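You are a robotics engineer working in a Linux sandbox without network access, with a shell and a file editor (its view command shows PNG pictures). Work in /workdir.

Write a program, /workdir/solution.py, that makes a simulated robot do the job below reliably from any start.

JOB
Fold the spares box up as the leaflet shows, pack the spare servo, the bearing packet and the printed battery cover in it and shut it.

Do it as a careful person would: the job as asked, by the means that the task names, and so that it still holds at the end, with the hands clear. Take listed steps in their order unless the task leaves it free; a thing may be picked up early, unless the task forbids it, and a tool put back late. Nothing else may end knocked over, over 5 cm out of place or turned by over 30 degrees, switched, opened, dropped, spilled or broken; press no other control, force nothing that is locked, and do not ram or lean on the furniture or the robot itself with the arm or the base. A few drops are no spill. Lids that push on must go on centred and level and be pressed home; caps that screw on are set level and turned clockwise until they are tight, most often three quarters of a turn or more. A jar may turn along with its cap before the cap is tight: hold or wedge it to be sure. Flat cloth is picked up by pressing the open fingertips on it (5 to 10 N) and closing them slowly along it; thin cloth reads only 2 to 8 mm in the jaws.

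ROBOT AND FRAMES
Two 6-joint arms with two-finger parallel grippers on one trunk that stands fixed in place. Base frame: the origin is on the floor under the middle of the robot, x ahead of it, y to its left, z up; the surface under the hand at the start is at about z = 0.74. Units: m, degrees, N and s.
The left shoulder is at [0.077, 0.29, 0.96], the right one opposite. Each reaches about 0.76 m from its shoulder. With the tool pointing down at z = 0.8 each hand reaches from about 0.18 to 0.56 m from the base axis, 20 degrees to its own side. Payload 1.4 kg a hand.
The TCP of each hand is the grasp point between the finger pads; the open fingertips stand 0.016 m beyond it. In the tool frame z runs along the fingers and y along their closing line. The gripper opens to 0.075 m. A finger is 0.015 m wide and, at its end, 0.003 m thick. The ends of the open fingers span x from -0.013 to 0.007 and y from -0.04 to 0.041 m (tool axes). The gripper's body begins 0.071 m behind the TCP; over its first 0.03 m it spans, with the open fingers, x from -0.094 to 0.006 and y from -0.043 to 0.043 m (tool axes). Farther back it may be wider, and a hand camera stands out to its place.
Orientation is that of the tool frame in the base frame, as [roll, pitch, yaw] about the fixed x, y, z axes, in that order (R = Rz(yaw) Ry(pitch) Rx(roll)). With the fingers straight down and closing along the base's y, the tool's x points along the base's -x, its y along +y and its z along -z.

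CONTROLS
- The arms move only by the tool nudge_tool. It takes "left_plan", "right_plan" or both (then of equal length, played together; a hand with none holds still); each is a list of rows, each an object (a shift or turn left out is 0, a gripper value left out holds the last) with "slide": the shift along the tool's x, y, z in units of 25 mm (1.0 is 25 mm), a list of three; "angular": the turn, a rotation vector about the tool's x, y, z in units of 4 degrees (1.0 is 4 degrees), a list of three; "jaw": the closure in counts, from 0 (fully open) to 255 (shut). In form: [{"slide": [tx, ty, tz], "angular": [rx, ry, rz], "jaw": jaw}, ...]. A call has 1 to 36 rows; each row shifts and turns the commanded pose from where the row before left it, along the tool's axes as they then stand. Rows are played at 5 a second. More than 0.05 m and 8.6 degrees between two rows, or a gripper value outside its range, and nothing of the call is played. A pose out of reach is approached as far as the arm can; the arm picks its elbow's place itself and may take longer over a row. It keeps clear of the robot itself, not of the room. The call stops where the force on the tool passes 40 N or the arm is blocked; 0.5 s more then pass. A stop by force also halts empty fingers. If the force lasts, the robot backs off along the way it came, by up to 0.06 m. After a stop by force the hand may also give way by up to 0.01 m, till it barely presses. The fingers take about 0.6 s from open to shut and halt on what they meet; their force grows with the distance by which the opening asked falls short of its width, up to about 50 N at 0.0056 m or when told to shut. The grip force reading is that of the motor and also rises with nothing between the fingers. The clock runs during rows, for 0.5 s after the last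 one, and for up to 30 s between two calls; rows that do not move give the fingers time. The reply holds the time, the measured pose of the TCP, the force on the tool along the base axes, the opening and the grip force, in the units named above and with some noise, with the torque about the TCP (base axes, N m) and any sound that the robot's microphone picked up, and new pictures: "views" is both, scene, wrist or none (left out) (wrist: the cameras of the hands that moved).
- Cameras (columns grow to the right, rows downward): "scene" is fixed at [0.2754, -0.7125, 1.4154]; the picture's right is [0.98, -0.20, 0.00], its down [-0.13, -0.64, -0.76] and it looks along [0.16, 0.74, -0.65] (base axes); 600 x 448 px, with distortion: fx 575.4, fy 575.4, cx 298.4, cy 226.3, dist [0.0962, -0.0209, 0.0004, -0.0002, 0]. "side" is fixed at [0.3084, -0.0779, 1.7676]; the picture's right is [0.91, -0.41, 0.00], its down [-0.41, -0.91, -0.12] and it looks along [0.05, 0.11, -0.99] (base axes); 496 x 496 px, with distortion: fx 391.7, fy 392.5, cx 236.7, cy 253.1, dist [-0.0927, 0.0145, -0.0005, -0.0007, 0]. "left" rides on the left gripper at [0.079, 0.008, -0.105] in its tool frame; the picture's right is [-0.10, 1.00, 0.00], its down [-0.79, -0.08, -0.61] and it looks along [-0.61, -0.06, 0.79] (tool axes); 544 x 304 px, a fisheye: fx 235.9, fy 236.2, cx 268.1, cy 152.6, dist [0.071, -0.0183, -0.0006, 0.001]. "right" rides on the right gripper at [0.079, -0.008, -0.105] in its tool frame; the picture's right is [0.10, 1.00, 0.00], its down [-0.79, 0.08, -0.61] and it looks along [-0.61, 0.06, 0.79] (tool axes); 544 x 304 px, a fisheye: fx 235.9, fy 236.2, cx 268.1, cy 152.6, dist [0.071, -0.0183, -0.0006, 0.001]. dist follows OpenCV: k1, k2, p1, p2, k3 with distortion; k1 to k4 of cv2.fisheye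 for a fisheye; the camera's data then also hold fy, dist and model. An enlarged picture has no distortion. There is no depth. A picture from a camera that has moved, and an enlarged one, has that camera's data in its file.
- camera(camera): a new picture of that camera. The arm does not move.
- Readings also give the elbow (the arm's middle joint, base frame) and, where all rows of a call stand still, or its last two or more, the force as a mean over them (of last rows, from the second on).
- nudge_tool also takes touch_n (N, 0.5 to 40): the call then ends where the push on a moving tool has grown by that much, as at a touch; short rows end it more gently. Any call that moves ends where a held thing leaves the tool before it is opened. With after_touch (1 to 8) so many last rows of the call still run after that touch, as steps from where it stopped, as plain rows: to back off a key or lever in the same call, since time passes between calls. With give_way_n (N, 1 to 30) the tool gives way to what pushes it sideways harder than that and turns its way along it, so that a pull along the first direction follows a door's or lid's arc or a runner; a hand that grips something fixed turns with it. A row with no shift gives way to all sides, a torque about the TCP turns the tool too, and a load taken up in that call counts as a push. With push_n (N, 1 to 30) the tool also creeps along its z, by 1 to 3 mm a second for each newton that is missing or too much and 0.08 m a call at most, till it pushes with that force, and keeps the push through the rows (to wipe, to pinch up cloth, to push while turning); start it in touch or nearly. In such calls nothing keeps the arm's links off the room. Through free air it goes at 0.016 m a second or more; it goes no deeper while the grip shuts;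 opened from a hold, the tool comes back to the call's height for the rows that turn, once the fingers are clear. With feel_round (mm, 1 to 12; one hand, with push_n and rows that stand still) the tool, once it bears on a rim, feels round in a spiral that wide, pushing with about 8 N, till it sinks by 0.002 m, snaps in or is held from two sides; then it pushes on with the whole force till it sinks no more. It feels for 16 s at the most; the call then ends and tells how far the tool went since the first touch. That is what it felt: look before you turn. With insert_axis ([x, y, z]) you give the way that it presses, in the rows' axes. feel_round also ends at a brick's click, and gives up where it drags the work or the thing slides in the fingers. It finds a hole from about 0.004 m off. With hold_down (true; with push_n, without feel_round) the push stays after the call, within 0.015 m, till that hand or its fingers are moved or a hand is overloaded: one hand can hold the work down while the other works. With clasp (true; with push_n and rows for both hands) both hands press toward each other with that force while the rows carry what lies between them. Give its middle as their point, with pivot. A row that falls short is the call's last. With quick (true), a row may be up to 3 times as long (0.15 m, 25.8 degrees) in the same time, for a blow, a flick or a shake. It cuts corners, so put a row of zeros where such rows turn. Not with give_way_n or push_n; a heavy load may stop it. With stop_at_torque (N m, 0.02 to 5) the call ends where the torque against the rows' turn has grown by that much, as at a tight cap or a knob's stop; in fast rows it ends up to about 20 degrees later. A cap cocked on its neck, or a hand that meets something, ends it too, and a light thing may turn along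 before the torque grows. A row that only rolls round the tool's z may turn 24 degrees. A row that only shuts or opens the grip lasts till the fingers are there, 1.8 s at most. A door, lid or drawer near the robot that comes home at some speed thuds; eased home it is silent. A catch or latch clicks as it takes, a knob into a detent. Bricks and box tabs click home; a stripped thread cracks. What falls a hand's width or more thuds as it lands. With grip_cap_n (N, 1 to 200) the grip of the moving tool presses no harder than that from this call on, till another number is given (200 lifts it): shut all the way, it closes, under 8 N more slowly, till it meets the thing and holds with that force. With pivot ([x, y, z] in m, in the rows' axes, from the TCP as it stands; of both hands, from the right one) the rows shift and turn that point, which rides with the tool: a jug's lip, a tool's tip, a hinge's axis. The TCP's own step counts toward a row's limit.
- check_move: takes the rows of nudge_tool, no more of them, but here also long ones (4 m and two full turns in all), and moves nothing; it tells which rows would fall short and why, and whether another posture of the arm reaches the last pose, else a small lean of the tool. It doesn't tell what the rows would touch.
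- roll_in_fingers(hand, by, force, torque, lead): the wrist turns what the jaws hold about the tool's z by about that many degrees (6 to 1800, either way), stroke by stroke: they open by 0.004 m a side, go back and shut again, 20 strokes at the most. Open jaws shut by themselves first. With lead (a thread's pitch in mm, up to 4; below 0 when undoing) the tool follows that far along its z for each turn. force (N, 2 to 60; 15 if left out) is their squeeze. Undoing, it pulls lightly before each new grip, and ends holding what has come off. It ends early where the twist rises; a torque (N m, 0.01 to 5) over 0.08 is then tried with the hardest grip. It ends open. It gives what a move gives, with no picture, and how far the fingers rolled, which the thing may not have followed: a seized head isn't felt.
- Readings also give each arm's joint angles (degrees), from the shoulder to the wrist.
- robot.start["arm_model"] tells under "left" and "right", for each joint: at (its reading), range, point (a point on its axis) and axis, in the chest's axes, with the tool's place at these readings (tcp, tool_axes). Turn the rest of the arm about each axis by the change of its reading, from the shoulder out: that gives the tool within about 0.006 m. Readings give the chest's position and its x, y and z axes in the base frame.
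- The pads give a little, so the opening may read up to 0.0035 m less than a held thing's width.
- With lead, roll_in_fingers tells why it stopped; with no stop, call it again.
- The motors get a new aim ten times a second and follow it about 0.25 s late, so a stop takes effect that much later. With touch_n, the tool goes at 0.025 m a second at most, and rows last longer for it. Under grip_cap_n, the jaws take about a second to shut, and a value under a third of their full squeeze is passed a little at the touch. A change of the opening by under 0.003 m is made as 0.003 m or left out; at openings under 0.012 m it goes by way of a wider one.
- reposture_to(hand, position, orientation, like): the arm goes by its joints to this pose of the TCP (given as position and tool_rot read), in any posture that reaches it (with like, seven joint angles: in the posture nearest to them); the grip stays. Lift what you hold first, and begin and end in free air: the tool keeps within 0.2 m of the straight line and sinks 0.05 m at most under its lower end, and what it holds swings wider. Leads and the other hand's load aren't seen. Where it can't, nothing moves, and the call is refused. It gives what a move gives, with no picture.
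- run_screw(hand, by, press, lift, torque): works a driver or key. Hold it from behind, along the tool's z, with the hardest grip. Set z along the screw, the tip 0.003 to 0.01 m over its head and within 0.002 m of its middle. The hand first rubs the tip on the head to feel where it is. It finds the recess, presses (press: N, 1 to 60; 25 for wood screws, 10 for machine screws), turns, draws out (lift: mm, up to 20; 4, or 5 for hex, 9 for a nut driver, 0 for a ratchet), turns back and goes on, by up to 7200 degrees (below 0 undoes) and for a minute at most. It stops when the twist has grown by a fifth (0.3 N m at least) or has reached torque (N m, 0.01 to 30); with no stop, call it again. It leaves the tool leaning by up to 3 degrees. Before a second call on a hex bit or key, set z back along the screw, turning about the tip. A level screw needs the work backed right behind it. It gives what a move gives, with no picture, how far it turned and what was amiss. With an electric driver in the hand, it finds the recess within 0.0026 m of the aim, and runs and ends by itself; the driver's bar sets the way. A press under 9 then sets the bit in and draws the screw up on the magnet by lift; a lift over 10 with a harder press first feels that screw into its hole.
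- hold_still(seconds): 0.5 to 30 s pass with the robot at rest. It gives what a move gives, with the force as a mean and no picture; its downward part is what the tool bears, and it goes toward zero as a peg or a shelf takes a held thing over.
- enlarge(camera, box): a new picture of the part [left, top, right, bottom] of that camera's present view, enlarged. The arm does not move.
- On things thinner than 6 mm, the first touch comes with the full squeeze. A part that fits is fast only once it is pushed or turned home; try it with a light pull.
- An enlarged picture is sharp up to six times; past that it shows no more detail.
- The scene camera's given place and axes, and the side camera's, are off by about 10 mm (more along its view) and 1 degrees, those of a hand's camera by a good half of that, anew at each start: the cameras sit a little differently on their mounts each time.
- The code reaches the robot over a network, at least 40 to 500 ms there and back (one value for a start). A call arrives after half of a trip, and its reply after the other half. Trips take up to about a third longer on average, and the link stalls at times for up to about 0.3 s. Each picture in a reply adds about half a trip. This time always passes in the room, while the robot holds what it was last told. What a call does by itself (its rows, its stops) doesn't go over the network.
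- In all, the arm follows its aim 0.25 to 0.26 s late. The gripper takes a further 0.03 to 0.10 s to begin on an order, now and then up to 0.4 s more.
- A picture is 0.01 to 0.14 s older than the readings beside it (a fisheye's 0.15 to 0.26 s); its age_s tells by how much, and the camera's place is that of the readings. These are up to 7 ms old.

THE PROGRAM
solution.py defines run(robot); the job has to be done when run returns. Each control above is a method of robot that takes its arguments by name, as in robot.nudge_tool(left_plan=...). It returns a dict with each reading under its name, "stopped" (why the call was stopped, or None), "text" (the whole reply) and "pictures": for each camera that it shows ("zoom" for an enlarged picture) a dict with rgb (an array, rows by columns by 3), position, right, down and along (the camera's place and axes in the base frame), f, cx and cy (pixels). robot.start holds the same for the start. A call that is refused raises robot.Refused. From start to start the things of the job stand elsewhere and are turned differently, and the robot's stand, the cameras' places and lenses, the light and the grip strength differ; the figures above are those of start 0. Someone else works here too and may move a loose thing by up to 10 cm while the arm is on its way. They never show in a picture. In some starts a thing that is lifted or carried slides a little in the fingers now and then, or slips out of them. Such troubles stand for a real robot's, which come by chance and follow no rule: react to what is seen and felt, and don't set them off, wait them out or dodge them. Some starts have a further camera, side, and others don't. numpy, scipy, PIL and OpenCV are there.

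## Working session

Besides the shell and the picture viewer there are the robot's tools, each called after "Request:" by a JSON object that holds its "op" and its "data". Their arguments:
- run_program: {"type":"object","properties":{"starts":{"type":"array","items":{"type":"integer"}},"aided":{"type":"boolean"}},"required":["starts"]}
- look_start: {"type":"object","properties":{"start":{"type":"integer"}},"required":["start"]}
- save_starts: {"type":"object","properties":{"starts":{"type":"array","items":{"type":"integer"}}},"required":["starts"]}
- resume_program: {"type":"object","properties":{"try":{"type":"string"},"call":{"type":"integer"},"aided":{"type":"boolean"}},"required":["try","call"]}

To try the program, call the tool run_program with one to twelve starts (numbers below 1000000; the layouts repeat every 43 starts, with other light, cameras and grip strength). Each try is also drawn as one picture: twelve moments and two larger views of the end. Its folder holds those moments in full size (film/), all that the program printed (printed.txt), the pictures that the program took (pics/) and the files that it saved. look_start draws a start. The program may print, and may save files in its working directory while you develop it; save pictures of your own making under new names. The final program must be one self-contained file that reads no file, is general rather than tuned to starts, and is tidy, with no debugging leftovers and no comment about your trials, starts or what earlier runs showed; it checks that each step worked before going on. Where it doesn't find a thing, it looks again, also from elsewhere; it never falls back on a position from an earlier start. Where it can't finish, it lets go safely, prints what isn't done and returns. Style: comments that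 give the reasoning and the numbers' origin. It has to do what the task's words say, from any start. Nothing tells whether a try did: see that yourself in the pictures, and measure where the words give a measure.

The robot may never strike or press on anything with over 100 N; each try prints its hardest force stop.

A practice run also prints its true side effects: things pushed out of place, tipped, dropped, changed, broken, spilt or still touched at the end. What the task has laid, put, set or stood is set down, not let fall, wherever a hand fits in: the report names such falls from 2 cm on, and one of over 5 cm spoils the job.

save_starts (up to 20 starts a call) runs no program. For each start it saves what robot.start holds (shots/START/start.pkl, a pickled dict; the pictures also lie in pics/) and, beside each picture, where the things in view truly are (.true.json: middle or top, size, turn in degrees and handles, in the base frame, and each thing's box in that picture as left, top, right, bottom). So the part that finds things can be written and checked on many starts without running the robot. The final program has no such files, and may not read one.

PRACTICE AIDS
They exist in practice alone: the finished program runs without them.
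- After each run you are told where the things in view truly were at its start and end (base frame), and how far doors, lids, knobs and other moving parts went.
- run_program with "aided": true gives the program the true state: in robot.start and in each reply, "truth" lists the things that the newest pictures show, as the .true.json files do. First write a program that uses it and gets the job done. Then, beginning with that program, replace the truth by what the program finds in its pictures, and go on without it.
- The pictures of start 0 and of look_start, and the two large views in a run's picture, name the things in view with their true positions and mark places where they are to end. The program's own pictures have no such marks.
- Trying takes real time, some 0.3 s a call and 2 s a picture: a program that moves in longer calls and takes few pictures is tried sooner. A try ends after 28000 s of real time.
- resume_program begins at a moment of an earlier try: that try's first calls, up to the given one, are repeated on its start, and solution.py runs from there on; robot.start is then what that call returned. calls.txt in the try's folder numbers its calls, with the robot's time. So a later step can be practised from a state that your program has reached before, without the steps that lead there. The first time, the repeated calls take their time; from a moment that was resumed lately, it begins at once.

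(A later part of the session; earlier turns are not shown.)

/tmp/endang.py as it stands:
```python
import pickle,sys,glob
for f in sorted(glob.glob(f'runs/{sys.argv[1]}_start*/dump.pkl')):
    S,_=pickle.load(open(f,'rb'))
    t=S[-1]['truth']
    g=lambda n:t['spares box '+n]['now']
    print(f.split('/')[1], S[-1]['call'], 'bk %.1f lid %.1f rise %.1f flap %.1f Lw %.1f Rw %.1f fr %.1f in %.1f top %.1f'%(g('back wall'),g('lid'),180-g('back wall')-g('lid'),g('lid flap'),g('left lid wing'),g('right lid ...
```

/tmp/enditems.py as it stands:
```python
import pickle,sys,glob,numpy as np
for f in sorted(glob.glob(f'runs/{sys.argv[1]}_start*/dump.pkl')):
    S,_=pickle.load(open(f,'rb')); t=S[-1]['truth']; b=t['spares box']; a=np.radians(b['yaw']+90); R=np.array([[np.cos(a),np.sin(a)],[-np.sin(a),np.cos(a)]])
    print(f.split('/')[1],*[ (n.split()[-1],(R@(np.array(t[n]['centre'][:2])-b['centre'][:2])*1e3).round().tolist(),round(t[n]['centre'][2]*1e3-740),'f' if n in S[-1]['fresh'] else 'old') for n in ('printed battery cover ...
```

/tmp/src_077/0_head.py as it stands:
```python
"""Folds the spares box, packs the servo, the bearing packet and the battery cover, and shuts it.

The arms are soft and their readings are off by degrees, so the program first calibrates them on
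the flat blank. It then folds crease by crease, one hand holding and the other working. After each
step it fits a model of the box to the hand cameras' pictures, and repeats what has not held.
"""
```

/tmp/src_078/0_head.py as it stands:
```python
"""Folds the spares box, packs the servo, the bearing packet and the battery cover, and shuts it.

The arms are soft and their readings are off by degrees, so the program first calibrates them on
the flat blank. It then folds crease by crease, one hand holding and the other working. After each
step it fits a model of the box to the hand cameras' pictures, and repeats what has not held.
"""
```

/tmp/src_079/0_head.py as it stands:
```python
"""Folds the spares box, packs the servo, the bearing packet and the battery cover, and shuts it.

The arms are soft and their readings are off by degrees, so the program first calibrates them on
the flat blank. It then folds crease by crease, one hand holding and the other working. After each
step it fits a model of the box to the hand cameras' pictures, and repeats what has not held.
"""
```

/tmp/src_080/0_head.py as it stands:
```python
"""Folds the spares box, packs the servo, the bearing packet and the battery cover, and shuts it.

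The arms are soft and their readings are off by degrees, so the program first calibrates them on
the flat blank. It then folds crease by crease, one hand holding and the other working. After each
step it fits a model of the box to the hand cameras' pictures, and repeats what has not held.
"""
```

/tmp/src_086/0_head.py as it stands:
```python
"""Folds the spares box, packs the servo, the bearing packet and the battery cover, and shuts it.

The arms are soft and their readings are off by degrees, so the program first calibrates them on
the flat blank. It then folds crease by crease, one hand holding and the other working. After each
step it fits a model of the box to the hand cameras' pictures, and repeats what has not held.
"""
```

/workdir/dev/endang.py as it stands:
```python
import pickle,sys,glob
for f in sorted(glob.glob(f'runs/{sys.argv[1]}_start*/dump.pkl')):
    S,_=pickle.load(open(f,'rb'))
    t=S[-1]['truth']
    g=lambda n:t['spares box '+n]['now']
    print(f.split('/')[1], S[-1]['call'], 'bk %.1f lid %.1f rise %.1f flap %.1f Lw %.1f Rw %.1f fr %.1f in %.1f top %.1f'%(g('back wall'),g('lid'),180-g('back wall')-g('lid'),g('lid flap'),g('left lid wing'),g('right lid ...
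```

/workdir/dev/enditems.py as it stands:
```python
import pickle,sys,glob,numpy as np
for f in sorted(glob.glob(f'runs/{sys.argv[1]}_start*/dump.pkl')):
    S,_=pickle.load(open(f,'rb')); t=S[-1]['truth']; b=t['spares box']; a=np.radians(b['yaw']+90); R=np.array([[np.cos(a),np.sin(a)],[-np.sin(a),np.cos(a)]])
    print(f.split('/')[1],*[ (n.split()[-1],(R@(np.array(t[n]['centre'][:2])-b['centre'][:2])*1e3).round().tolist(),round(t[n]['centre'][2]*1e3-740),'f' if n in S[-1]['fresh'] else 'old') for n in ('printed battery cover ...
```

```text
truly, at the start (base frame, m): spares box middle [0.414, -0.074, 0.741], turned -71.0 degrees; spare servo middle [0.353, 0.14, 0.75], turned 65.0 degrees; spares box inside top [0.415, -0.074, 0.742], turned -71.0 degrees; bearing packet middle [0.482, 0.156, 0.749], turned -93.0 degrees; printed battery cover middle [0.322, -0.289, 0.749], turned -101.0 degrees; spares box left side middle [0.377, 0.032, 0.741], turned to -0.0 degrees (shut 90.0, open 0.0); spares box left front ear middle [0.293, 0.003, 0.741], turned to -0.0 degrees (shut 90.0, open 0.0); spares box inner wall middle [0.274, -0.123, 0.741], turned to -0.0 degrees (shut 90.0, open 0.0); spares box wall top middle [0.301, -0.113, 0.741], turned to -0.0 degrees (shut 90.0, open 0.0); spares box front wall middle [0.329, -0.104, 0.741], turned to -0.0 degrees (shut 90.0, open 0.0); spares box left back ear middle [0.46, 0.061, 0.741], turned to 0.0 degrees (shut 90.0, open 0.0); spares box right front ear middle [0.366, -0.21, 0.741], turned to -0.0 degrees (shut 90.0, open 0.0); white tray middle [0.415, 0.305, 0.758], turned -90.0 degrees; spares box right side middle [0.45, -0.181, 0.741], turned to -0.0 degrees (shut 90.0, open 0.0); spares box left lid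 wing middle [0.548, 0.081, 0.741], turned to 0.0 degrees (shut 90.0, open 0.0); orange plug middle [0.295, -0.362, 0.746], turned -90.0 degrees
truly, at the end (base frame, m): spares box middle [0.371, -0.037, 0.741], turned -88.0 degrees; spare servo middle [0.371, 0.011, 0.752], turned -178.0 degrees; spares box inside top [0.372, -0.036, 0.742], turned -88.0 degrees; bearing packet middle [0.371, -0.034, 0.751], turned -178.0 degrees; printed battery cover middle [0.38, -0.082, 0.751], turned -88.0 degrees; orange plug middle [0.295, -0.362, 0.746], turned -90.0 degrees; red plug middle [0.385, -0.362, 0.746], turned -90.0 degrees; white tray middle [0.415, 0.305, 0.758], turned -90.0 degrees; spares box right side middle [0.374, -0.122, 0.768], turned to 91.3 degrees (shut 90.0, open 0.0); spares box right lid wing middle [0.378, -0.117, 0.772], turned to 94.3 degrees (shut 90.0, open 0.0); spares box right front ear middle [0.313, -0.095, 0.767], turned to 89.6 degrees (shut 90.0, open 0.0); spares box wall top middle [0.311, -0.039, 0.795], turned to 87.4 degrees (shut 90.0, open 0.0); spares box front wall middle [0.309, -0.039, 0.768], turned to 89.5 degrees (shut 90.0, open 0.0); spares box inner wall middle [0.314, -0.039, 0.769], turned to 91.9 degrees (shut 90.0, open 0.0); yellow plug middle [0.25, -0.482, 0.746], turned -90.0 degrees; spares box lid flap middle [0.317, -0.039, 0.766], turned to 84.8 degrees (shut 90.0, open 0.0)
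truly, parts that move: spares box left side turns from 90 (shut) to 0 (open) degrees: -0 at the start, -0 to 162.9 on the way, 90.7 at the end; spares box left front ear turns from 90 (shut) to 0 (open) degrees: -0 at the start, -71.9 to 164.5 on the way, 89.6 at the end; spares box inner wall turns from 90 (shut) to 0 (open) degrees: -0 at the start, -0 to 107.7 on the way, 91.9 at the end; spares box wall top turns from 90 (shut) to 0 (open) degrees: -0 at the start, -0 to 101.3 on the way, 87.4 at the end; spares box front wall turns from 90 (shut) to 0 (open) degrees: -0 at the start, -0.2 to 90.5 on the way, 89.5 at the end; spares box left back ear turns from 90 (shut) to 0 (open) degrees: 0 at the start, -74.3 to 172 on the way, 89.6 at the end; spares box right front ear turns from 90 (shut) to 0 (open) degrees: -0 at the start, -72.3 to 161.4 on the way, 89.6 at the end; spares box right side turns from 90 (shut) to 0 (open) degrees: -0 at the start, -0 to 163 on the way, 91.3 at the end

start 2172: the program ran to its end; ended at 1066 s after 409 calls; force stops 0; side effects: none; picture: runs/086_start2172/film.png
truly, at the start (base frame, m): spares box middle [0.434, -0.046, 0.741], turned -64.0 degrees; spare servo middle [0.356, 0.142, 0.75], turned -131.0 degrees; spares box inside top [0.435, -0.046, 0.742], turned -64.0 degrees; bearing packet middle [0.437, 0.14, 0.75], turned -91.0 degrees; printed battery cover middle [0.436, -0.272, 0.749], turned 74.0 degrees; spares box inner wall middle [0.301, -0.112, 0.741], turned to -0.0 degrees (shut 90.0, open 0.0); spares box wall top middle [0.327, -0.099, 0.741], turned to -0.0 degrees (shut 90.0, open 0.0); spares box front wall middle [0.354, -0.086, 0.741], turned to -0.0 degrees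 (shut 90.0, open 0.0); spares box right front ear middle [0.404, -0.187, 0.741], turned to -0.0 degrees (shut 90.0, open 0.0); spares box left front ear middle [0.304, 0.015, 0.741], turned to 0.0 degrees (shut 90.0, open 0.0); spares box right side middle [0.484, -0.148, 0.741], turned to -0.0 degrees (shut 90.0, open 0.0); spares box left side middle [0.384, 0.055, 0.741], turned to -0.0 degrees (shut 90.0, open 0.0); spares box back wall middle [0.514, -0.007, 0.741], turned to 0.0 degrees (shut 90.0, open 0.0); spares box right back ear middle [0.563, -0.108, 0.741], turned to 0.0 degrees (shut 90.0, open 0.0); spares box left back ear middle [0.463, 0.094, 0.741], turned to -0.0 degrees (shut 90.0, open 0.0); orange plug middle [0.395, -0.362, 0.746], turned -90.0 degrees
truly, at the end (base frame, m): spares box middle [0.391, -0.039, 0.741], turned -97.0 degrees; spare servo middle [0.401, 0.008, 0.752], turned 174.0 degrees; spares box inside top [0.392, -0.039, 0.742], turned -97.0 degrees; bearing packet middle [0.392, -0.038, 0.751], turned 173.0 degrees; printed battery cover middle [0.393, -0.089, 0.751], turned 83.0 degrees; orange plug middle [0.395, -0.362, 0.746], turned -90.0 degrees; spares box right side middle [0.38, -0.124, 0.768], turned to 91.3 degrees (shut 90.0, open 0.0); spares box right lid wing middle [0.383, -0.119, 0.774], turned to 95.1 degrees (shut 90.0, open 0.0); spares box right front ear middle [0.324, -0.087, 0.767], turned to 89.6 degrees (shut 90.0, open 0.0); spares box wall top middle [0.331, -0.031, 0.795], turned to 86.6 degrees (shut 90.0, open 0.0); spares box right back ear middle [0.443, -0.102, 0.767], turned to 90.0 degrees (shut 90.0, open 0.0); red plug middle [0.485, -0.362, 0.746], turned -90.0 degrees; spares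 box lid middle [0.396, -0.039, 0.794], turned to 93.1 degrees (shut 90.0, open 0.0); yellow plug middle [0.35, -0.482, 0.746], turned -90.0 degrees; spares box lid flap middle [0.337, -0.032, 0.77], turned to 86.8 degrees (shut 90.0, open 0.0); spares box inner wall middle [0.334, -0.032, 0.769], turned to 92.6 degrees (shut 90.0, open 0.0)
truly, parts that move: spares box inner wall turns from 90 (shut) to 0 (open) degrees: -0 at the start, -0 to 108.1 on the way, 92.6 at the end; spares box wall top turns from 90 (shut) to 0 (open) degrees: -0 at the start, -0 to 88.2 on the way, 86.6 at the end; spares box front wall turns from 90 (shut) to 0 (open) degrees: -0 at the start, -0.3 to 90.5 on the way, 89.5 at the end; spares box right front ear turns from 90 (shut) to 0 (open) degrees: -0 at the start, -71.6 to 161.9 on the way, 89.6 at the end; spares box left front ear turns from 90 (shut) to 0 (open) degrees: 0 at the start, -64.7 to 164.1 on the way, 89.6 at the end; spares box right side turns from 90 (shut) to 0 (open) degrees: -0 at the start, -0 to 163.1 on the way, 91.3 at the end; spares box left side turns from 90 (shut) to 0 (open) degrees: -0 at the start, -0.1 to 161.2 on the way, 91.2 at the end; spares box back wall turns from 90 (shut) to 0 (open) degrees: 0 at the start, -1.8 to 90.5 on the way, 87.8 at the end

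start 2174: the program ran to its end; ended at 1032 s after 442 calls; force stops 0; side effects: none; picture: runs/086_start2174/film.png
truly, at the start (base frame, m): spares box middle [0.413, -0.096, 0.741], turned -111.0 degrees; spare servo middle [0.367, 0.107, 0.75], turned -90.0 degrees; spares box inside top [0.415, -0.096, 0.742], turned -111.0 degrees; bearing packet middle [0.454, 0.102, 0.749], turned -85.0 degrees; printed battery cover middle [0.27, -0.334, 0.749], turned -34.0 degrees; black strap reel middle [0.35, 0.45, 0.755], turned -90.0 degrees; spares box right side middle [0.372, -0.201, 0.741], turned to -0.0 degrees (shut 90.0, open 0.0); spares box right front ear middle [0.29, -0.169, 0.741], turned to -0.0 degrees (shut 90.0, open 0.0); red strap reel middle [0.47, 0.44, 0.755], turned -90.0 degrees; spares box right back ear middle [0.455, -0.233, 0.741], turned to 0.0 degrees (shut 90.0, open 0.0); spares box front wall middle [0.33, -0.064, 0.741], turned to -0.0 degrees (shut 90.0, open 0.0); spares box wall top middle [0.303, -0.053, 0.741], turned to -0.0 degrees (shut 90.0, open 0.0); spares box inner wall middle [0.276, -0.042, 0.741], turned to -0.0 degrees (shut 90.0, open 0.0); spares box back wall middle [0.497, -0.128, 0.741], turned to -0.0 degrees (shut 90.0, open 0.0); spares box right lid wing middle [0.542, -0.256, 0.741], turned to 0.0 degrees (shut 90.0, open 0.0); red plug middle [0.385, -0.412, 0.746], turned -90.0 degrees
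truly, at the end (base frame, m): spares box middle [0.38, -0.025, 0.741], turned -90.0 degrees; spare servo middle [0.392, 0.029, 0.752], turned 0.0 degrees; spares box inside top [0.382, -0.025, 0.742], turned -90.0 degrees; bearing packet middle [0.389, -0.023, 0.751], turned 179.0 degrees; printed battery cover middle [0.386, -0.068, 0.751], turned -91.0 degrees; white tray middle [0.415, 0.255, 0.758], turned -90.0 degrees; orange plug middle [0.295, -0.412, 0.746], turned -90.0 degrees; spares box right side middle [0.38, -0.111, 0.768], turned to 90.1 degrees (shut 90.0, open 0.0); spares box right lid wing middle [0.383, -0.105, 0.774], turned to 94.9 degrees (shut 90.0, open 0.0); spares box right front ear middle [0.32, -0.081, 0.768], turned to 89.6 degrees (shut 90.0, open 0.0); red plug middle [0.385, -0.412, 0.746], turned -90.0 degrees; black strap reel middle [0.35, 0.45, 0.755], turned -90.0 degrees; spares box wall top middle [0.32, -0.024, 0.795], turned to 88.5 degrees (shut 90.0, open 0.0); spares box left side middle [0.381, 0.061, 0.768], turned to 91.2 degrees (shut 90.0, open 0.0); spares box left lid wing middle [0.383, 0.056, 0.774], turned to 94.6 degrees (shut 90.0, open 0.0); spares box lid flap middle [0.327, -0.024, 0.77], turned to 87.0 degrees (shut 90.0, open 0.0)
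truly, parts that move: spares box right side turns from 90 (shut) to 0 (open) degrees: -0 at the start, -0 to 163.1 on the way, 90.1 at the end; spares box right front ear turns from 90 (shut) to 0 (open) degrees: -0 at the start, -72.6 to 162.6 on the way, 89.6 at the end; spares box right back ear turns from 90 (shut) to 0 (open) degrees: 0 at the start, -76.3 to 172 on the way, 89.9 at the end; spares box front wall turns from 90 (shut) to 0 (open) degrees: -0 at the start, -0.2 to 90.4 on the way, 89.5 at the end; spares box wall top turns from 90 (shut) to 0 (open) degrees: -0 at the start, -0 to 99.4 on the way, 88.5 at the end; spares box inner wall turns from 90 (shut) to 0 (open) degrees: -0 at the start, -0 to 107.2 on the way, 90.7 at the end; spares box back wall turns from 90 (shut) to 0 (open) degrees: -0 at the start, -2.1 to 90.5 on the way, 87.9 at the end; spares box right lid wing turns from 90 (shut) to 0 (open) degrees: 0 at the start, 0 to 172 on the way, 94.9 at the end

start 2216: the program ran to its end; ended at 1146 s after 473 calls; force stops 0; side effects: none; picture: runs/086_start2216/film.png
truly, at the start (base frame, m): spares box middle [0.382, -0.027, 0.741], turned -65.0 degrees; spare servo middle [0.281, 0.134, 0.75], turned 25.0 degrees; spares box inside top [0.383, -0.026, 0.742], turned -65.0 degrees; bearing packet middle [0.198, 0.117, 0.749], turned 123.0 degrees; printed battery cover middle [0.406, -0.255, 0.749], turned 100.0 degrees; spares box left side middle [0.335, 0.076, 0.741], turned to -0.0 degrees (shut 90.0, open 0.0); spares box left front ear middle [0.254, 0.039, 0.741], turned to -0.0 degrees (shut 90.0, open 0.0); spares box left back ear middle [0.416, 0.113, 0.741], turned to 0.0 degrees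 (shut 90.0, open 0.0); spares box right front ear middle [0.348, -0.166, 0.741], turned to -0.0 degrees (shut 90.0, open 0.0); spares box front wall middle [0.301, -0.064, 0.741], turned to -0.0 degrees (shut 90.0, open 0.0); spares box wall top middle [0.274, -0.076, 0.741], turned to -0.0 degrees (shut 90.0, open 0.0); spares box back wall middle [0.463, 0.011, 0.741], turned to -0.0 degrees (shut 90.0, open 0.0); spares box inner wall middle [0.248, -0.088, 0.741], turned to -0.0 degrees (shut 90.0, open 0.0); spares box right side middle [0.429, -0.129, 0.741], turned to -0.0 degrees (shut 90.0, open 0.0); spares box left lid wing middle [0.501, 0.141, 0.741], turned to 0.0 degrees (shut 90.0, open 0.0); white tray middle [0.365, 0.305, 0.758], turned -90.0 degrees
truly, at the end (base frame, m): spares box middle [0.39, -0.025, 0.741], turned -89.0 degrees; spare servo middle [0.391, 0.025, 0.752], turned 1.0 degrees; bearing packet middle [0.391, -0.022, 0.751], turned -179.0 degrees; printed battery cover middle [0.396, -0.073, 0.751], turned 91.0 degrees; white tray middle [0.365, 0.305, 0.758], turned -90.0 degrees; red plug middle [0.335, -0.362, 0.746], turned -90.0 degrees; orange plug middle [0.245, -0.362, 0.746], turned -90.0 degrees; spares box right side middle [0.392, -0.11, 0.768], turned to 90.8 degrees (shut 90.0, open 0.0); spares box right lid wing middle [0.395, -0.105, 0.774], turned to 94.3 degrees (shut 90.0, open 0.0); spares box wall top middle [0.33, -0.026, 0.795], turned to 87.7 degrees (shut 90.0, open 0.0); black strap reel middle [0.3, 0.5, 0.755], turned -90.0 degrees; blue plug middle [0.29, -0.482, 0.746], turned -90.0 degrees; spares box lid flap middle [0.336, -0.026, 0.771], turned to 87.3 degrees (shut 90.0, open 0.0); spares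 box front wall middle [0.328, -0.026, 0.768], turned to 89.5 degrees (shut 90.0, open 0.0); spares box inner wall middle [0.333, -0.026, 0.769], turned to 91.6 degrees (shut 90.0, open 0.0); spares box lid middle [0.396, -0.024, 0.794], turned to 92.6 degrees (shut 90.0, open 0.0)
truly, parts that move: spares box left side turns from 90 (shut) to 0 (open) degrees: -0 at the start, -0 to 162.9 on the way, 91.2 at the end; spares box left front ear turns from 90 (shut) to 0 (open) degrees: -0 at the start, -71.8 to 163.3 on the way, 89.6 at the end; spares box left back ear turns from 90 (shut) to 0 (open) degrees: 0 at the start, -73.8 to 172 on the way, 90 at the end; spares box right front ear turns from 90 (shut) to 0 (open) degrees: -0 at the start, -72 to 162 on the way, 89.6 at the end; spares box front wall turns from 90 (shut) to 0 (open) degrees: -0 at the start, -0.1 to 90.5 on the way, 89.5 at the end; spares box wall top turns from 90 (shut) to 0 (open) degrees: -0 at the start, -0 to 100.2 on the way, 87.7 at the end; spares box back wall turns from 90 (shut) to 0 (open) degrees: -0 at the start, -2.1 to 90.4 on the way, 87.8 at the end; spares box inner wall turns from 90 (shut) to 0 (open) degrees: -0 at the start, -0 to 108.5 on the way, 91.6 at the end

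start 2262: the program ran to its end; ended at 1015 s after 410 calls; force stops 0; side effects: none; picture: runs/086_start2262/film.png
truly, at the start (base frame, m): spares box middle [0.381, -0.048, 0.741], turned -68.0 degrees; spare servo middle [0.299, 0.151, 0.75], turned -165.0 degrees; spares box inside top [0.382, -0.048, 0.742], turned -68.0 degrees; bearing packet middle [0.474, 0.145, 0.75], turned -100.0 degrees; printed battery cover middle [0.323, -0.282, 0.749], turned 94.0 degrees; spares box right front ear middle [0.341, -0.186, 0.741], turned to -0.0 degrees (shut 90.0, open 0.0); spares box right side middle [0.423, -0.153, 0.741], turned to -0.0 degrees (shut 90.0, open 0.0); spares box left back ear middle [0.421, 0.09, 0.741], turned to 0.0 degrees (shut 90.0, open 0.0); spares box front wall middle [0.298, -0.082, 0.741], turned to -0.0 degrees (shut 90.0, open 0.0); spares box left side middle [0.339, 0.057, 0.741], turned to 0.0 degrees (shut 90.0, open 0.0); spares box wall top middle [0.271, -0.093, 0.741], turned to -0.0 degrees (shut 90.0, open 0.0); spares box inner wall middle [0.244, -0.103, 0.741], turned to -0.0 degrees (shut 90.0, open 0.0); white tray middle [0.415, 0.305, 0.758], turned -90.0 degrees; spares box left lid wing middle [0.507, 0.114, 0.741], turned to -0.0 degrees (shut 90.0, open 0.0); spares box right back ear middle [0.505, -0.119, 0.741], turned to 0.0 degrees (shut 90.0, open 0.0); spares box left front ear middle [0.256, 0.023, 0.741], turned to -0.0 degrees (shut 90.0, open 0.0)
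truly, at the end (base frame, m): spares box middle [0.369, -0.035, 0.741], turned -93.0 degrees; spare servo middle [0.376, 0.009, 0.752], turned 175.0 degrees; spares box inside top [0.371, -0.035, 0.742], turned -93.0 degrees; bearing packet middle [0.371, -0.034, 0.751], turned 177.0 degrees; printed battery cover middle [0.371, -0.082, 0.751], turned 87.0 degrees; orange plug middle [0.295, -0.362, 0.746], turned -90.0 degrees; white tray middle [0.415, 0.305, 0.758], turned -90.0 degrees; red plug middle [0.385, -0.362, 0.746], turned -90.0 degrees; spares box right side middle [0.365, -0.12, 0.768], turned to 91.3 degrees (shut 90.0, open 0.0); spares box wall top middle [0.309, -0.032, 0.795], turned to 87.4 degrees (shut 90.0, open 0.0); yellow plug middle [0.25, -0.482, 0.746], turned -90.0 degrees; blue plug middle [0.34, -0.482, 0.746], turned -90.0 degrees; spares box front wall middle [0.307, -0.032, 0.768], turned to 89.5 degrees (shut 90.0, open 0.0); spares box inner wall middle [0.312, -0.032, 0.769], turned to 91.8 degrees (shut 90.0, open 0.0); spares box lid middle [0.375, -0.035, 0.792], turned to 94.8 degrees (shut 90.0, open 0.0); spares box lid flap middle [0.316, -0.032, 0.766], turned to 85.1 degrees (shut 90.0, open 0.0)
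truly, parts that move: spares box right front ear turns from 90 (shut) to 0 (open) degrees: -0 at the start, -73.2 to 163.3 on the way, 89.6 at the end; spares box right side turns from 90 (shut) to 0 (open) degrees: -0 at the start, -0 to 163.5 on the way, 91.3 at the end; spares box left back ear turns from 90 (shut) to 0 (open) degrees: 0 at the start, -77.5 to 172.1 on the way, 89.6 at the end; spares box front wall turns from 90 (shut) to 0 (open) degrees: -0 at the start, -0.5 to 90.5 on the way, 89.5 at the end; spares box left side turns from 90 (shut) to 0 (open) degrees: 0 at the start, 0 to 163.4 on the way, 91.2 at the end; spares box wall top turns from 90 (shut) to 0 (open) degrees: -0 at the start, -0 to 89 on the way, 87.4 at the end; spares box inner wall turns from 90 (shut) to 0 (open) degrees: -0 at the start, -0 to 107.9 on the way, 91.8 at the end; spares box left lid wing turns from 90 (shut) to 0 (open) degrees: -0 at the start, -0.1 to 172 on the way, 94.6 at the end

start 2309: the program ran to its end; ended at 983 s after 414 calls; force stops 0; side effects: none; picture: runs/086_start2309/film.png
truly, at the start (base frame, m): spares box middle [0.364, -0.091, 0.741], turned -93.0 degrees; spare servo middle [0.229, 0.113, 0.75], turned -180.0 degrees; spares box inside top [0.366, -0.091, 0.742], turned -93.0 degrees; bearing packet middle [0.379, 0.147, 0.749], turned -104.0 degrees; printed battery cover middle [0.254, -0.275, 0.749], turned 64.0 degrees; spares box right side middle [0.36, -0.204, 0.741], turned to -0.0 degrees (shut 90.0, open 0.0); spares box left front ear middle [0.28, 0.025, 0.741], turned to -0.0 degrees (shut 90.0, open 0.0); spares box right front ear middle [0.271, -0.2, 0.741], turned to -0.0 degrees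 (shut 90.0, open 0.0); spares box right back ear middle [0.448, -0.208, 0.741], turned to 0.0 degrees (shut 90.0, open 0.0); spares box left side middle [0.369, 0.022, 0.741], turned to -0.0 degrees (shut 90.0, open 0.0); spares box front wall middle [0.275, -0.087, 0.741], turned to -0.0 degrees (shut 90.0, open 0.0); spares box wall top middle [0.246, -0.086, 0.741], turned to -0.0 degrees (shut 90.0, open 0.0); spares box inner wall middle [0.217, -0.085, 0.741], turned to -0.0 degrees (shut 90.0, open 0.0); spares box back wall middle [0.454, -0.095, 0.741], turned to -0.0 degrees (shut 90.0, open 0.0); red plug middle [0.335, -0.362, 0.746], turned -90.0 degrees; orange plug middle [0.245, -0.362, 0.746], turned -90.0 degrees
truly, at the end (base frame, m): spares box middle [0.391, -0.028, 0.741], turned -87.0 degrees; spare servo middle [0.395, 0.022, 0.752], turned 179.0 degrees; spares box inside top [0.392, -0.028, 0.742], turned -87.0 degrees; white tray middle [0.365, 0.305, 0.758], turned -90.0 degrees; red plug middle [0.335, -0.362, 0.746], turned -90.0 degrees; orange plug middle [0.245, -0.362, 0.746], turned -90.0 degrees; spares box right side middle [0.395, -0.114, 0.768], turned to 90.5 degrees (shut 90.0, open 0.0); spares box right front ear middle [0.334, -0.087, 0.767], turned to 89.6 degrees (shut 90.0, open 0.0); spares box wall top middle [0.331, -0.031, 0.795], turned to 87.1 degrees (shut 90.0, open 0.0); black strap reel middle [0.3, 0.5, 0.755], turned -90.0 degrees; blue plug middle [0.29, -0.482, 0.746], turned -90.0 degrees; spares box front wall middle [0.329, -0.031, 0.768], turned to 89.5 degrees (shut 90.0, open 0.0); spares box inner wall middle [0.334, -0.031, 0.769], turned to 92.2 degrees (shut 90.0, open 0.0); spares box lid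 flap middle [0.337, -0.031, 0.768], turned to 85.8 degrees (shut 90.0, open 0.0); spares box lid middle [0.396, -0.028, 0.793], turned to 94.1 degrees (shut 90.0, open 0.0); spares box left side middle [0.387, 0.057, 0.768], turned to 91.2 degrees (shut 90.0, open 0.0)
truly, parts that move: spares box right side turns from 90 (shut) to 0 (open) degrees: -0 at the start, -0 to 162.7 on the way, 90.5 at the end; spares box left front ear turns from 90 (shut) to 0 (open) degrees: -0 at the start, -66.3 to 162.2 on the way, 89.6 at the end; spares box right front ear turns from 90 (shut) to 0 (open) degrees: -0 at the start, -71.3 to 162.7 on the way, 89.6 at the end; spares box right back ear turns from 90 (shut) to 0 (open) degrees: 0 at the start, -71.6 to 172.1 on the way, 89.5 at the end; spares box left side turns from 90 (shut) to 0 (open) degrees: -0 at the start, -0 to 161.5 on the way, 91.2 at the end; spares box front wall turns from 90 (shut) to 0 (open) degrees: -0 at the start, -0.1 to 90.5 on the way, 89.5 at the end; spares box wall top turns from 90 (shut) to 0 (open) degrees: -0 at the start, -0 to 88.6 on the way, 87.1 at the end; spares box inner wall turns from 90 (shut) to 0 (open) degrees: -0 at the start, -0 to 107.4 on the way, 92.2 at the end

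start 2329: the program ran to its end; ended at 1043 s after 471 calls; force stops 0; side effects: none; picture: runs/086_start2329/film.png
truly, at the start (base frame, m): spares box middle [0.383, 0.081, 0.741], turned -87.0 degrees; spare servo middle [0.199, 0.134, 0.751], turned 96.0 degrees; spares box inside top [0.384, 0.081, 0.742], turned -87.0 degrees; bearing packet middle [0.326, 0.212, 0.751], turned 7.0 degrees; printed battery cover middle [0.272, -0.228, 0.749], turned -99.0 degrees; spares box right front ear middle [0.299, -0.035, 0.741], turned to -0.0 degrees (shut 90.0, open 0.0); spares box left front ear middle [0.289, 0.19, 0.741], turned to 0.0 degrees (shut 90.0, open 0.0); spares box left side middle [0.378, 0.194, 0.741], turned to -0.0 degrees (shut 90.0, open 0.0); spares box right side middle [0.388, -0.032, 0.741], turned to -0.0 degrees (shut 90.0, open 0.0); white tray middle [0.365, 0.355, 0.758], turned -90.0 degrees; spares box wall top middle [0.264, 0.076, 0.741], turned to -0.0 degrees (shut 90.0, open 0.0); spares box inner wall middle [0.235, 0.075, 0.741], turned to -0.0 degrees (shut 90.0, open 0.0); spares box front wall middle [0.294, 0.077, 0.741], turned to 0.0 degrees (shut 90.0, open 0.0); spares box left back ear middle [0.466, 0.198, 0.741], turned to 0.0 degrees (shut 90.0, open 0.0); spares box right back ear middle [0.476, -0.027, 0.741], turned to -0.0 degrees (shut 90.0, open 0.0); spares box back wall middle [0.472, 0.085, 0.741], turned to -0.0 degrees (shut 90.0, open 0.0)
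truly, at the end (base frame, m): spares box middle [0.381, 0.017, 0.741], turned -90.0 degrees; spare servo middle [0.386, 0.063, 0.752], turned -180.0 degrees; spares box inside top [0.382, 0.017, 0.742], turned -90.0 degrees; bearing packet middle [0.381, 0.016, 0.751], turned -180.0 degrees; printed battery cover middle [0.388, -0.031, 0.751], turned -90.0 degrees; red plug middle [0.335, -0.312, 0.746], turned -90.0 degrees; orange plug middle [0.245, -0.312, 0.746], turned -90.0 degrees; white tray middle [0.365, 0.355, 0.758], turned -90.0 degrees; blue plug middle [0.29, -0.432, 0.746], turned -90.0 degrees; spares box left side middle [0.38, 0.102, 0.768], turned to 91.3 degrees (shut 90.0, open 0.0); spares box left lid wing middle [0.384, 0.097, 0.772], turned to 94.8 degrees (shut 90.0, open 0.0); yellow plug middle [0.2, -0.432, 0.746], turned -90.0 degrees; spares box left front ear middle [0.321, 0.072, 0.767], turned to 89.6 degrees (shut 90.0, open 0.0); spares box right side middle [0.381, -0.07, 0.768], turned to 89.7 degrees (shut 90.0, open 0.0); spares box right lid wing middle [0.384, -0.064, 0.772], turned to 94.9 degrees (shut 90.0, open 0.0); spares box right front ear middle [0.321, -0.041, 0.768], turned to 89.6 degrees (shut 90.0, open 0.0)
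truly, parts that move: spares box right front ear turns from 90 (shut) to 0 (open) degrees: -0 at the start, -72.7 to 162.2 on the way, 89.6 at the end; spares box left front ear turns from 90 (shut) to 0 (open) degrees: 0 at the start, -71.8 to 163.8 on the way, 89.6 at the end; spares box left side turns from 90 (shut) to 0 (open) degrees: -0 at the start, -0 to 162.9 on the way, 91.3 at the end; spares box right side turns from 90 (shut) to 0 (open) degrees: -0 at the start, -0 to 163.2 on the way, 89.7 at the end; spares box wall top turns from 90 (shut) to 0 (open) degrees: -0 at the start, -0.2 to 100.3 on the way, 88.1 at the end; spares box inner wall turns from 90 (shut) to 0 (open) degrees: -0 at the start, -0.1 to 108.6 on the way, 91.1 at the end; spares box front wall turns from 90 (shut) to 0 (open) degrees: 0 at the start, -0.2 to 90.5 on the way, 89.5 at the end; spares box left back ear turns from 90 (shut) to 0 (open) degrees: 0 at the start, -73.7 to 172.1 on the way, 89.6 at the end

start 2378: the program ran to its end; ended at 1054 s after 444 calls; force stops 0; side effects: none; picture: runs/086_start2378/film.png
truly, at the start (base frame, m): spares box middle [0.373, -0.063, 0.741], turned -122.0 degrees; spare servo middle [0.27, 0.148, 0.75], turned 41.0 degrees; spares box inside top [0.374, -0.063, 0.742], turned -122.0 degrees; bearing packet middle [0.512, 0.093, 0.749], turned -178.0 degrees; printed battery cover middle [0.311, -0.278, 0.749], turned 148.0 degrees; spares box left front ear middle [0.357, 0.08, 0.741], turned to -0.0 degrees (shut 90.0, open 0.0); spares box right side middle [0.313, -0.159, 0.741], turned to -0.0 degrees (shut 90.0, open 0.0); spares box inner wall middle [0.247, 0.015, 0.741], turned to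 -0.0 degrees (shut 90.0, open 0.0); spares box wall top middle [0.272, 0.0, 0.741], turned to -0.0 degrees (shut 90.0, open 0.0); spares box right front ear middle [0.238, -0.111, 0.741], turned to -0.0 degrees (shut 90.0, open 0.0); spares box front wall middle [0.297, -0.015, 0.741], turned to -0.0 degrees (shut 90.0, open 0.0); spares box right back ear middle [0.388, -0.205, 0.741], turned to 0.0 degrees (shut 90.0, open 0.0); spares box left side middle [0.432, 0.034, 0.741], turned to -0.0 degrees (shut 90.0, open 0.0); white tray middle [0.415, 0.305, 0.758], turned -90.0 degrees; spares box back wall middle [0.448, -0.11, 0.741], turned to -0.0 degrees (shut 90.0, open 0.0); orange plug middle [0.295, -0.362, 0.746], turned -90.0 degrees
truly, at the end (base frame, m): spares box middle [0.377, -0.038, 0.741], turned -90.0 degrees; spare servo middle [0.379, 0.011, 0.752], turned -1.0 degrees; spares box inside top [0.378, -0.038, 0.742], turned -90.0 degrees; bearing packet middle [0.377, -0.036, 0.751], turned -179.0 degrees; printed battery cover middle [0.383, -0.085, 0.751], turned 89.0 degrees; orange plug middle [0.295, -0.362, 0.746], turned -90.0 degrees; white tray middle [0.415, 0.305, 0.758], turned -90.0 degrees; red plug middle [0.385, -0.362, 0.746], turned -90.0 degrees; spares box right side middle [0.376, -0.123, 0.768], turned to 91.3 degrees (shut 90.0, open 0.0); spares box right front ear middle [0.316, -0.094, 0.767], turned to 89.6 degrees (shut 90.0, open 0.0); spares box wall top middle [0.317, -0.037, 0.795], turned to 87.1 degrees (shut 90.0, open 0.0); spares box right back ear middle [0.436, -0.095, 0.767], turned to 89.9 degrees (shut 90.0, open 0.0); yellow plug middle [0.25, -0.482, 0.746], turned -90.0 degrees; blue plug middle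 [0.34, -0.482, 0.746], turned -90.0 degrees; spares box lid flap middle [0.323, -0.037, 0.77], turned to 86.7 degrees (shut 90.0, open 0.0); spares box lid middle [0.382, -0.038, 0.794], turned to 93.2 degrees (shut 90.0, open 0.0)
truly, parts that move: spares box left front ear turns from 90 (shut) to 0 (open) degrees: -0 at the start, -72.4 to 162 on the way, 89.6 at the end; spares box right side turns from 90 (shut) to 0 (open) degrees: -0 at the start, -0 to 163.4 on the way, 91.3 at the end; spares box inner wall turns from 90 (shut) to 0 (open) degrees: -0 at the start, -0 to 109 on the way, 92.1 at the end; spares box wall top turns from 90 (shut) to 0 (open) degrees: -0 at the start, -0 to 88.8 on the way, 87.1 at the end; spares box right front ear turns from 90 (shut) to 0 (open) degrees: -0 at the start, -72.2 to 162.6 on the way, 89.6 at the end; spares box front wall turns from 90 (shut) to 0 (open) degrees: -0 at the start, -0.2 to 90.4 on the way, 89.5 at the end; spares box right back ear turns from 90 (shut) to 0 (open) degrees: 0 at the start, -75.7 to 172.1 on the way, 89.9 at the end; spares box left side turns from 90 (shut) to 0 (open) degrees: -0 at the start, -0 to 163.2 on the way, 91.2 at the end

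start 2417: the program ran to its end; ended at 1081 s after 458 calls; force stops 0; side effects: none; picture: runs/086_start2417/film.png
truly, at the start (base frame, m): spares box middle [0.466, 0.041, 0.741], turned -115.0 degrees; spare servo middle [0.406, 0.229, 0.751], turned -3.0 degrees; spares box inside top [0.467, 0.041, 0.742], turned -115.0 degrees; bearing packet middle [0.695, 0.123, 0.749], turned -173.0 degrees; printed battery cover middle [0.487, -0.18, 0.749], turned 62.0 degrees; spares box left front ear middle [0.433, 0.181, 0.741], turned to -0.0 degrees (shut 90.0, open 0.0); spares box inner wall middle [0.332, 0.104, 0.741], turned to -0.0 degrees (shut 90.0, open 0.0); spares box wall top middle [0.359, 0.091, 0.741], turned to -0.0 degrees (shut 90.0, open 0.0); spares box front wall middle [0.385, 0.079, 0.741], turned to -0.0 degrees (shut 90.0, open 0.0); spares box right front ear middle [0.338, -0.023, 0.741], turned to -0.0 degrees (shut 90.0, open 0.0); spares box left side middle [0.514, 0.144, 0.741], turned to -0.0 degrees (shut 90.0, open 0.0); spares box right side middle [0.418, -0.061, 0.741], turned to -0.0 degrees (shut 90.0, open 0.0); white tray middle [0.515, 0.405, 0.758], turned -90.0 degrees; orange plug middle [0.395, -0.262, 0.746], turned -90.0 degrees; spares box right back ear middle [0.499, -0.098, 0.741], turned to 0.0 degrees (shut 90.0, open 0.0); spares box left back ear middle [0.594, 0.106, 0.741], turned to 0.0 degrees (shut 90.0, open 0.0)
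truly, at the end (base frame, m): spares box middle [0.377, 0.006, 0.741], turned -89.0 degrees; spare servo middle [0.384, 0.056, 0.752], turned 0.0 degrees; bearing packet middle [0.38, 0.011, 0.751], turned -179.0 degrees; printed battery cover middle [0.381, -0.037, 0.751], turned 93.0 degrees; orange plug middle [0.395, -0.262, 0.746], turned -90.0 degrees; yellow plug middle [0.35, -0.382, 0.746], turned -90.0 degrees; spares box left side middle [0.376, 0.092, 0.768], turned to 91.2 degrees (shut 90.0, open 0.0); spares box left lid wing middle [0.379, 0.087, 0.772], turned to 94.7 degrees (shut 90.0, open 0.0); blue plug middle [0.44, -0.382, 0.746], turned -90.0 degrees; spares box right side middle [0.379, -0.079, 0.768], turned to 90.8 degrees (shut 90.0, open 0.0); spares box right lid wing middle [0.382, -0.074, 0.772], turned to 94.9 degrees (shut 90.0, open 0.0); red plug middle [0.485, -0.262, 0.746], turned -90.0 degrees; spares box left front ear middle [0.316, 0.061, 0.767], turned to 89.6 degrees (shut 90.0, open 0.0); spares box wall top middle [0.317, 0.005, 0.795], turned to 87.1 degrees (shut 90.0, open 0.0); spares box left back ear middle [0.436, 0.064, 0.767], turned to 89.6 degrees (shut 90.0, open 0.0); spares box right back ear middle [0.439, -0.049, 0.767], turned to 89.6 degrees (shut 90.0, open 0.0)
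truly, parts that move: spares box left front ear turns from 90 (shut) to 0 (open) degrees: -0 at the start, -73 to 161.4 on the way, 89.6 at the end; spares box inner wall turns from 90 (shut) to 0 (open) degrees: -0 at the start, -0 to 108.4 on the way, 92.1 at the end; spares box wall top turns from 90 (shut) to 0 (open) degrees: -0 at the start, -0 to 91.7 on the way, 87.1 at the end; spares box front wall turns from 90 (shut) to 0 (open) degrees: -0 at the start, -0.3 to 90.4 on the way, 89.5 at the end; spares box right front ear turns from 90 (shut) to 0 (open) degrees: -0 at the start, -72.3 to 163.3 on the way, 89.6 at the end; spares box left side turns from 90 (shut) to 0 (open) degrees: -0 at the start, -0 to 163.3 on the way, 91.2 at the end; spares box right side turns from 90 (shut) to 0 (open) degrees: -0 at the start, -0 to 163.1 on the way, 90.8 at the end; spares box right back ear turns from 90 (shut) to 0 (open) degrees: 0 at the start, -75.8 to 172 on the way, 89.6 at the end
```

```bash
cd /workdir; R=$(ls -d runs/* | tail -1 | cut -c6-8); ./lp 0 $R | grep -vE "REACH|click|^real|left the tool|DONE" | cut -c1-170; python3 dev/endang.py $R; python3 dev/enditems.py $R
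```

```text
# runs/086_start1009 6 strokes, 26 looks, cal:22 placed:80 sides:120 ears:214 tipped:223 front:246 flap:307 wings:337 open:354 packed:412 shut:441 
# runs/086_start1076 6 strokes, 25 looks, cal:22 placed:55 sides:95 ears:189 tipped:198 front:224 flap:255 wings:285 open:302 packed:387 shut:416 
# runs/086_start2155 6 strokes, 28 looks, cal:22 placed:85 sides:125 ears:219 tipped:228 front:251 flap:309 wings:351 open:368 packed:426 shut:455 
# runs/086_start2160 10 strokes, 27 looks, cal:22 placed:59 sides:131 ears:225 tipped:234 front:257 flap:319 wings:349 open:366 packed:427 shut:456 
# runs/086_start2172 5 strokes, 25 looks, cal:22 placed:90 sides:125 ears:211 tipped:220 front:243 flap:274 wings:304 open:321 packed:380 shut:409 
# runs/086_start2174 6 strokes, 25 looks, cal:22 placed:88 sides:128 ears:214 tipped:223 front:246 flap:308 wings:338 open:355 packed:413 shut:442 
# runs/086_start2216 10 strokes, 27 looks, cal:22 placed:86 sides:158 ears:252 tipped:261 front:287 flap:318 wings:348 open:365 packed:444 shut:473 
# runs/086_start2262 6 strokes, 25 looks, cal:22 placed:65 sides:105 ears:191 tipped:200 front:223 flap:254 wings:284 open:301 packed:381 shut:410 
# runs/086_start2309 6 strokes, 25 looks, cal:22 placed:83 sides:123 ears:217 tipped:226 front:249 flap:280 wings:310 open:327 packed:385 shut:414 
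# runs/086_start2329 6 strokes, 24 looks, cal:22 placed:149 sides:189 ears:275 tipped:284 front:307 flap:338 wings:368 open:385 packed:442 shut:471 
# runs/086_start2378 6 strokes, 27 looks, cal:22 placed:84 sides:124 ears:218 tipped:227 front:250 flap:281 wings:319 open:336 packed:415 shut:444 
 BACK OFF ['<lambda>', 'shift'] the grip has missed
# runs/086_start2417 5 strokes, 27 looks, cal:22 placed:85 sides:120 ears:214 tipped:223 front:249 flap:280 wings:310 open:369 packed:429 shut:458 
086_start1009 440 bk 87.9 lid 95.1 rise -3.0 flap 84.8 Lw 95.0 Rw 95.0 fr 89.5 in 92.7 top 86.5 fresh
086_start1076 415 bk 87.9 lid 92.5 rise -0.4 flap 87.4 Lw 95.4 Rw 94.1 fr 89.5 in 91.0 top 88.2 fresh
086_start2155 454 bk 87.8 lid 92.6 rise -0.4 flap 87.3 Lw 95.2 Rw 97.3 fr 89.5 in 91.7 top 87.5 fresh
086_start2160 455 bk 87.9 lid 95.1 rise -3.0 flap 84.8 Lw 94.1 Rw 94.3 fr 89.5 in 91.9 top 87.4 fresh
086_start2172 408 bk 87.8 lid 93.1 rise -0.9 flap 86.8 Lw 95.1 Rw 95.1 fr 89.5 in 92.6 top 86.6 fresh
086_start2174 441 bk 87.9 lid 92.9 rise -0.8 flap 87.0 Lw 94.6 Rw 94.9 fr 89.5 in 90.7 top 88.5 fresh
086_start2216 472 bk 87.8 lid 92.6 rise -0.4 flap 87.3 Lw 94.2 Rw 94.3 fr 89.5 in 91.6 top 87.7 fresh
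086_start2262 409 bk 87.9 lid 94.8 rise -2.7 flap 85.1 Lw 94.6 Rw 94.9 fr 89.5 in 91.8 top 87.4 fresh
086_start2309 413 bk 87.9 lid 94.1 rise -2.0 flap 85.8 Lw 92.7 Rw 95.1 fr 89.5 in 92.2 top 87.1 fresh
086_start2329 470 bk 87.9 lid 95.1 rise -3.0 flap 84.8 Lw 94.8 Rw 94.9 fr 89.5 in 91.1 top 88.1 fresh
086_start2378 443 bk 87.9 lid 93.2 rise -1.1 flap 86.7 Lw 94.4 Rw 94.6 fr 89.5 in 92.1 top 87.1 fresh
086_start2417 457 bk 87.9 lid 94.9 rise -2.8 flap 84.9 Lw 94.7 Rw 94.9 fr 89.5 in 92.1 top 87.1 fresh
086_start1009 ('cover', [8.0, -46.0], 11, 'f') ('packet', [-2.0, 2.0], 11, 'f') ('servo', [0.0, 50.0], 12, 'f')
086_start1076 ('cover', [6.0, -48.0], 11, 'f') ('packet', [4.0, 5.0], 11, 'f') ('servo', [0.0, 48.0], 12, 'f')
086_start2155 ('cover', [5.0, -47.0], 11, 'f') ('packet', [3.0, 2.0], 11, 'f') ('servo', [1.0, 48.0], 12, 'f')
086_start2160 ('cover', [7.0, -45.0], 11, 'f') ('packet', [0.0, 3.0], 11, 'f') ('servo', [2.0, 48.0], 12, 'f')
086_start2172 ('cover', [8.0, -49.0], 11, 'f') ('packet', [1.0, 1.0], 11, 'f') ('servo', [4.0, 48.0], 12, 'f')
086_start2174 ('cover', [6.0, -43.0], 11, 'f') ('packet', [9.0, 2.0], 11, 'f') ('servo', [12.0, 54.0], 12, 'f')
086_start2216 ('cover', [5.0, -48.0], 11, 'f') ('packet', [1.0, 3.0], 11, 'f') ('servo', [2.0, 50.0], 12, 'f')
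086_start2262 ('cover', [4.0, -47.0], 11, 'f') ('packet', [2.0, 1.0], 11, 'f') ('servo', [5.0, 44.0], 12, 'f')
086_start2309 ('cover', [4.0, -46.0], 11, 'f') ('packet', [3.0, 3.0], 11, 'f') ('servo', [7.0, 50.0], 12, 'f')
086_start2329 ('cover', [7.0, -48.0], 11, 'f') ('packet', [0.0, -1.0], 11, 'f') ('servo', [5.0, 46.0], 12, 'f')
086_start2378 ('cover', [6.0, -47.0], 11, 'f') ('packet', [0.0, 2.0], 11, 'f') ('servo', [2.0, 49.0], 12, 'f')
086_start2417 ('cover', [3.0, -43.0], 11, 'f') ('packet', [3.0, 5.0], 11, 'f') ('servo', [8.0, 50.0], 12, 'f')
```

```bash
cd /workdir && cat final.sh && ls src && diff -r src /tmp/src_086 && echo same; wc -l src/*
```

```text
#!/bin/sh
# final build: no dev lines
cd /workdir; cat src/0_head.py src/a_base.py src/b_vision.py src/b2_table.py src/b3_fit.py src/c_steps.py src/d_job.py src/e_run.py | grep -vE '^\s*self\.(note|tell|told|save)\(' > ${1:-solution.py}; python3 -m py_compile ${1:-solution.py}
0_head.py
a_base.py
b2_table.py
b3_fit.py
b_vision.py
c_steps.py
d_job.py
e_run.py
z_dev.py
same
     6 src/0_head.py
   317 src/a_base.py
   175 src/b2_table.py
   117 src/b3_fit.py
   317 src/b_vision.py
   559 src/c_steps.py
   363 src/d_job.py
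    16 src/e_run.py
    98 src/z_dev.py
  1968 total
```

```bash
cd /workdir && ./final.sh && echo ok && wc -l solution.py && grep -nE "note|tell|told|save|open\(|truth|pickle|import " solution.py; cat src/0_head.py src/e_run.py
```

```text
ok
1822 solution.py
7:import re
8:from contextlib import suppress
9:from itertools import product
11:import cv2
12:import numpy as np
13:from scipy.optimize import least_squares
14:from scipy.spatial.transform import Rotation
123:    asked = OPEN                         # the opening that the jaws were last told to take
832:        # Strong colours (the items, the floor) and black tell nothing of what lies behind them.
839:        # Squared, a gradient no longer tells light from dark, only the way an edge runs.
898:        # Where the pictures tell nothing, an angle stays as expected.
1082:        """Measures the box's pose and the doubted creases, and notes where the loose items lie.
"""Folds the spares box, packs the servo, the bearing packet and the battery cover, and shuts it.

The arms are soft and their readings are off by degrees, so the program first calibrates them on
the flat blank. It then folds crease by crease, one hand holding and the other working. After each
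step it fits a model of the box to the hand cameras' pictures, and repeats what has not held.
"""


def run(robot):
    job = Job(robot)
    stages = [('finding the blank', job.learn_arms), ('finding the items', job.choose_line),
              ('folding the box', job.fold_box), ('packing it', job.pack_box), ('shutting it', job.shut_box)]
    for k, (_, stage) in enumerate(stages):
        try:
            stage()
        except Exception as trouble:     # whatever it is, the hands must not stay on the card
            job.back_off()
            print(f'Stopped: {trouble}. Not done: {", ".join(name for name, _ in stages[k:])}.')
            return
    print('The box is folded, packed and shut.')
    if job.clicks < 2:
        print('Not sure: both tabs of the inner wall should have clicked home, and did not.')
```

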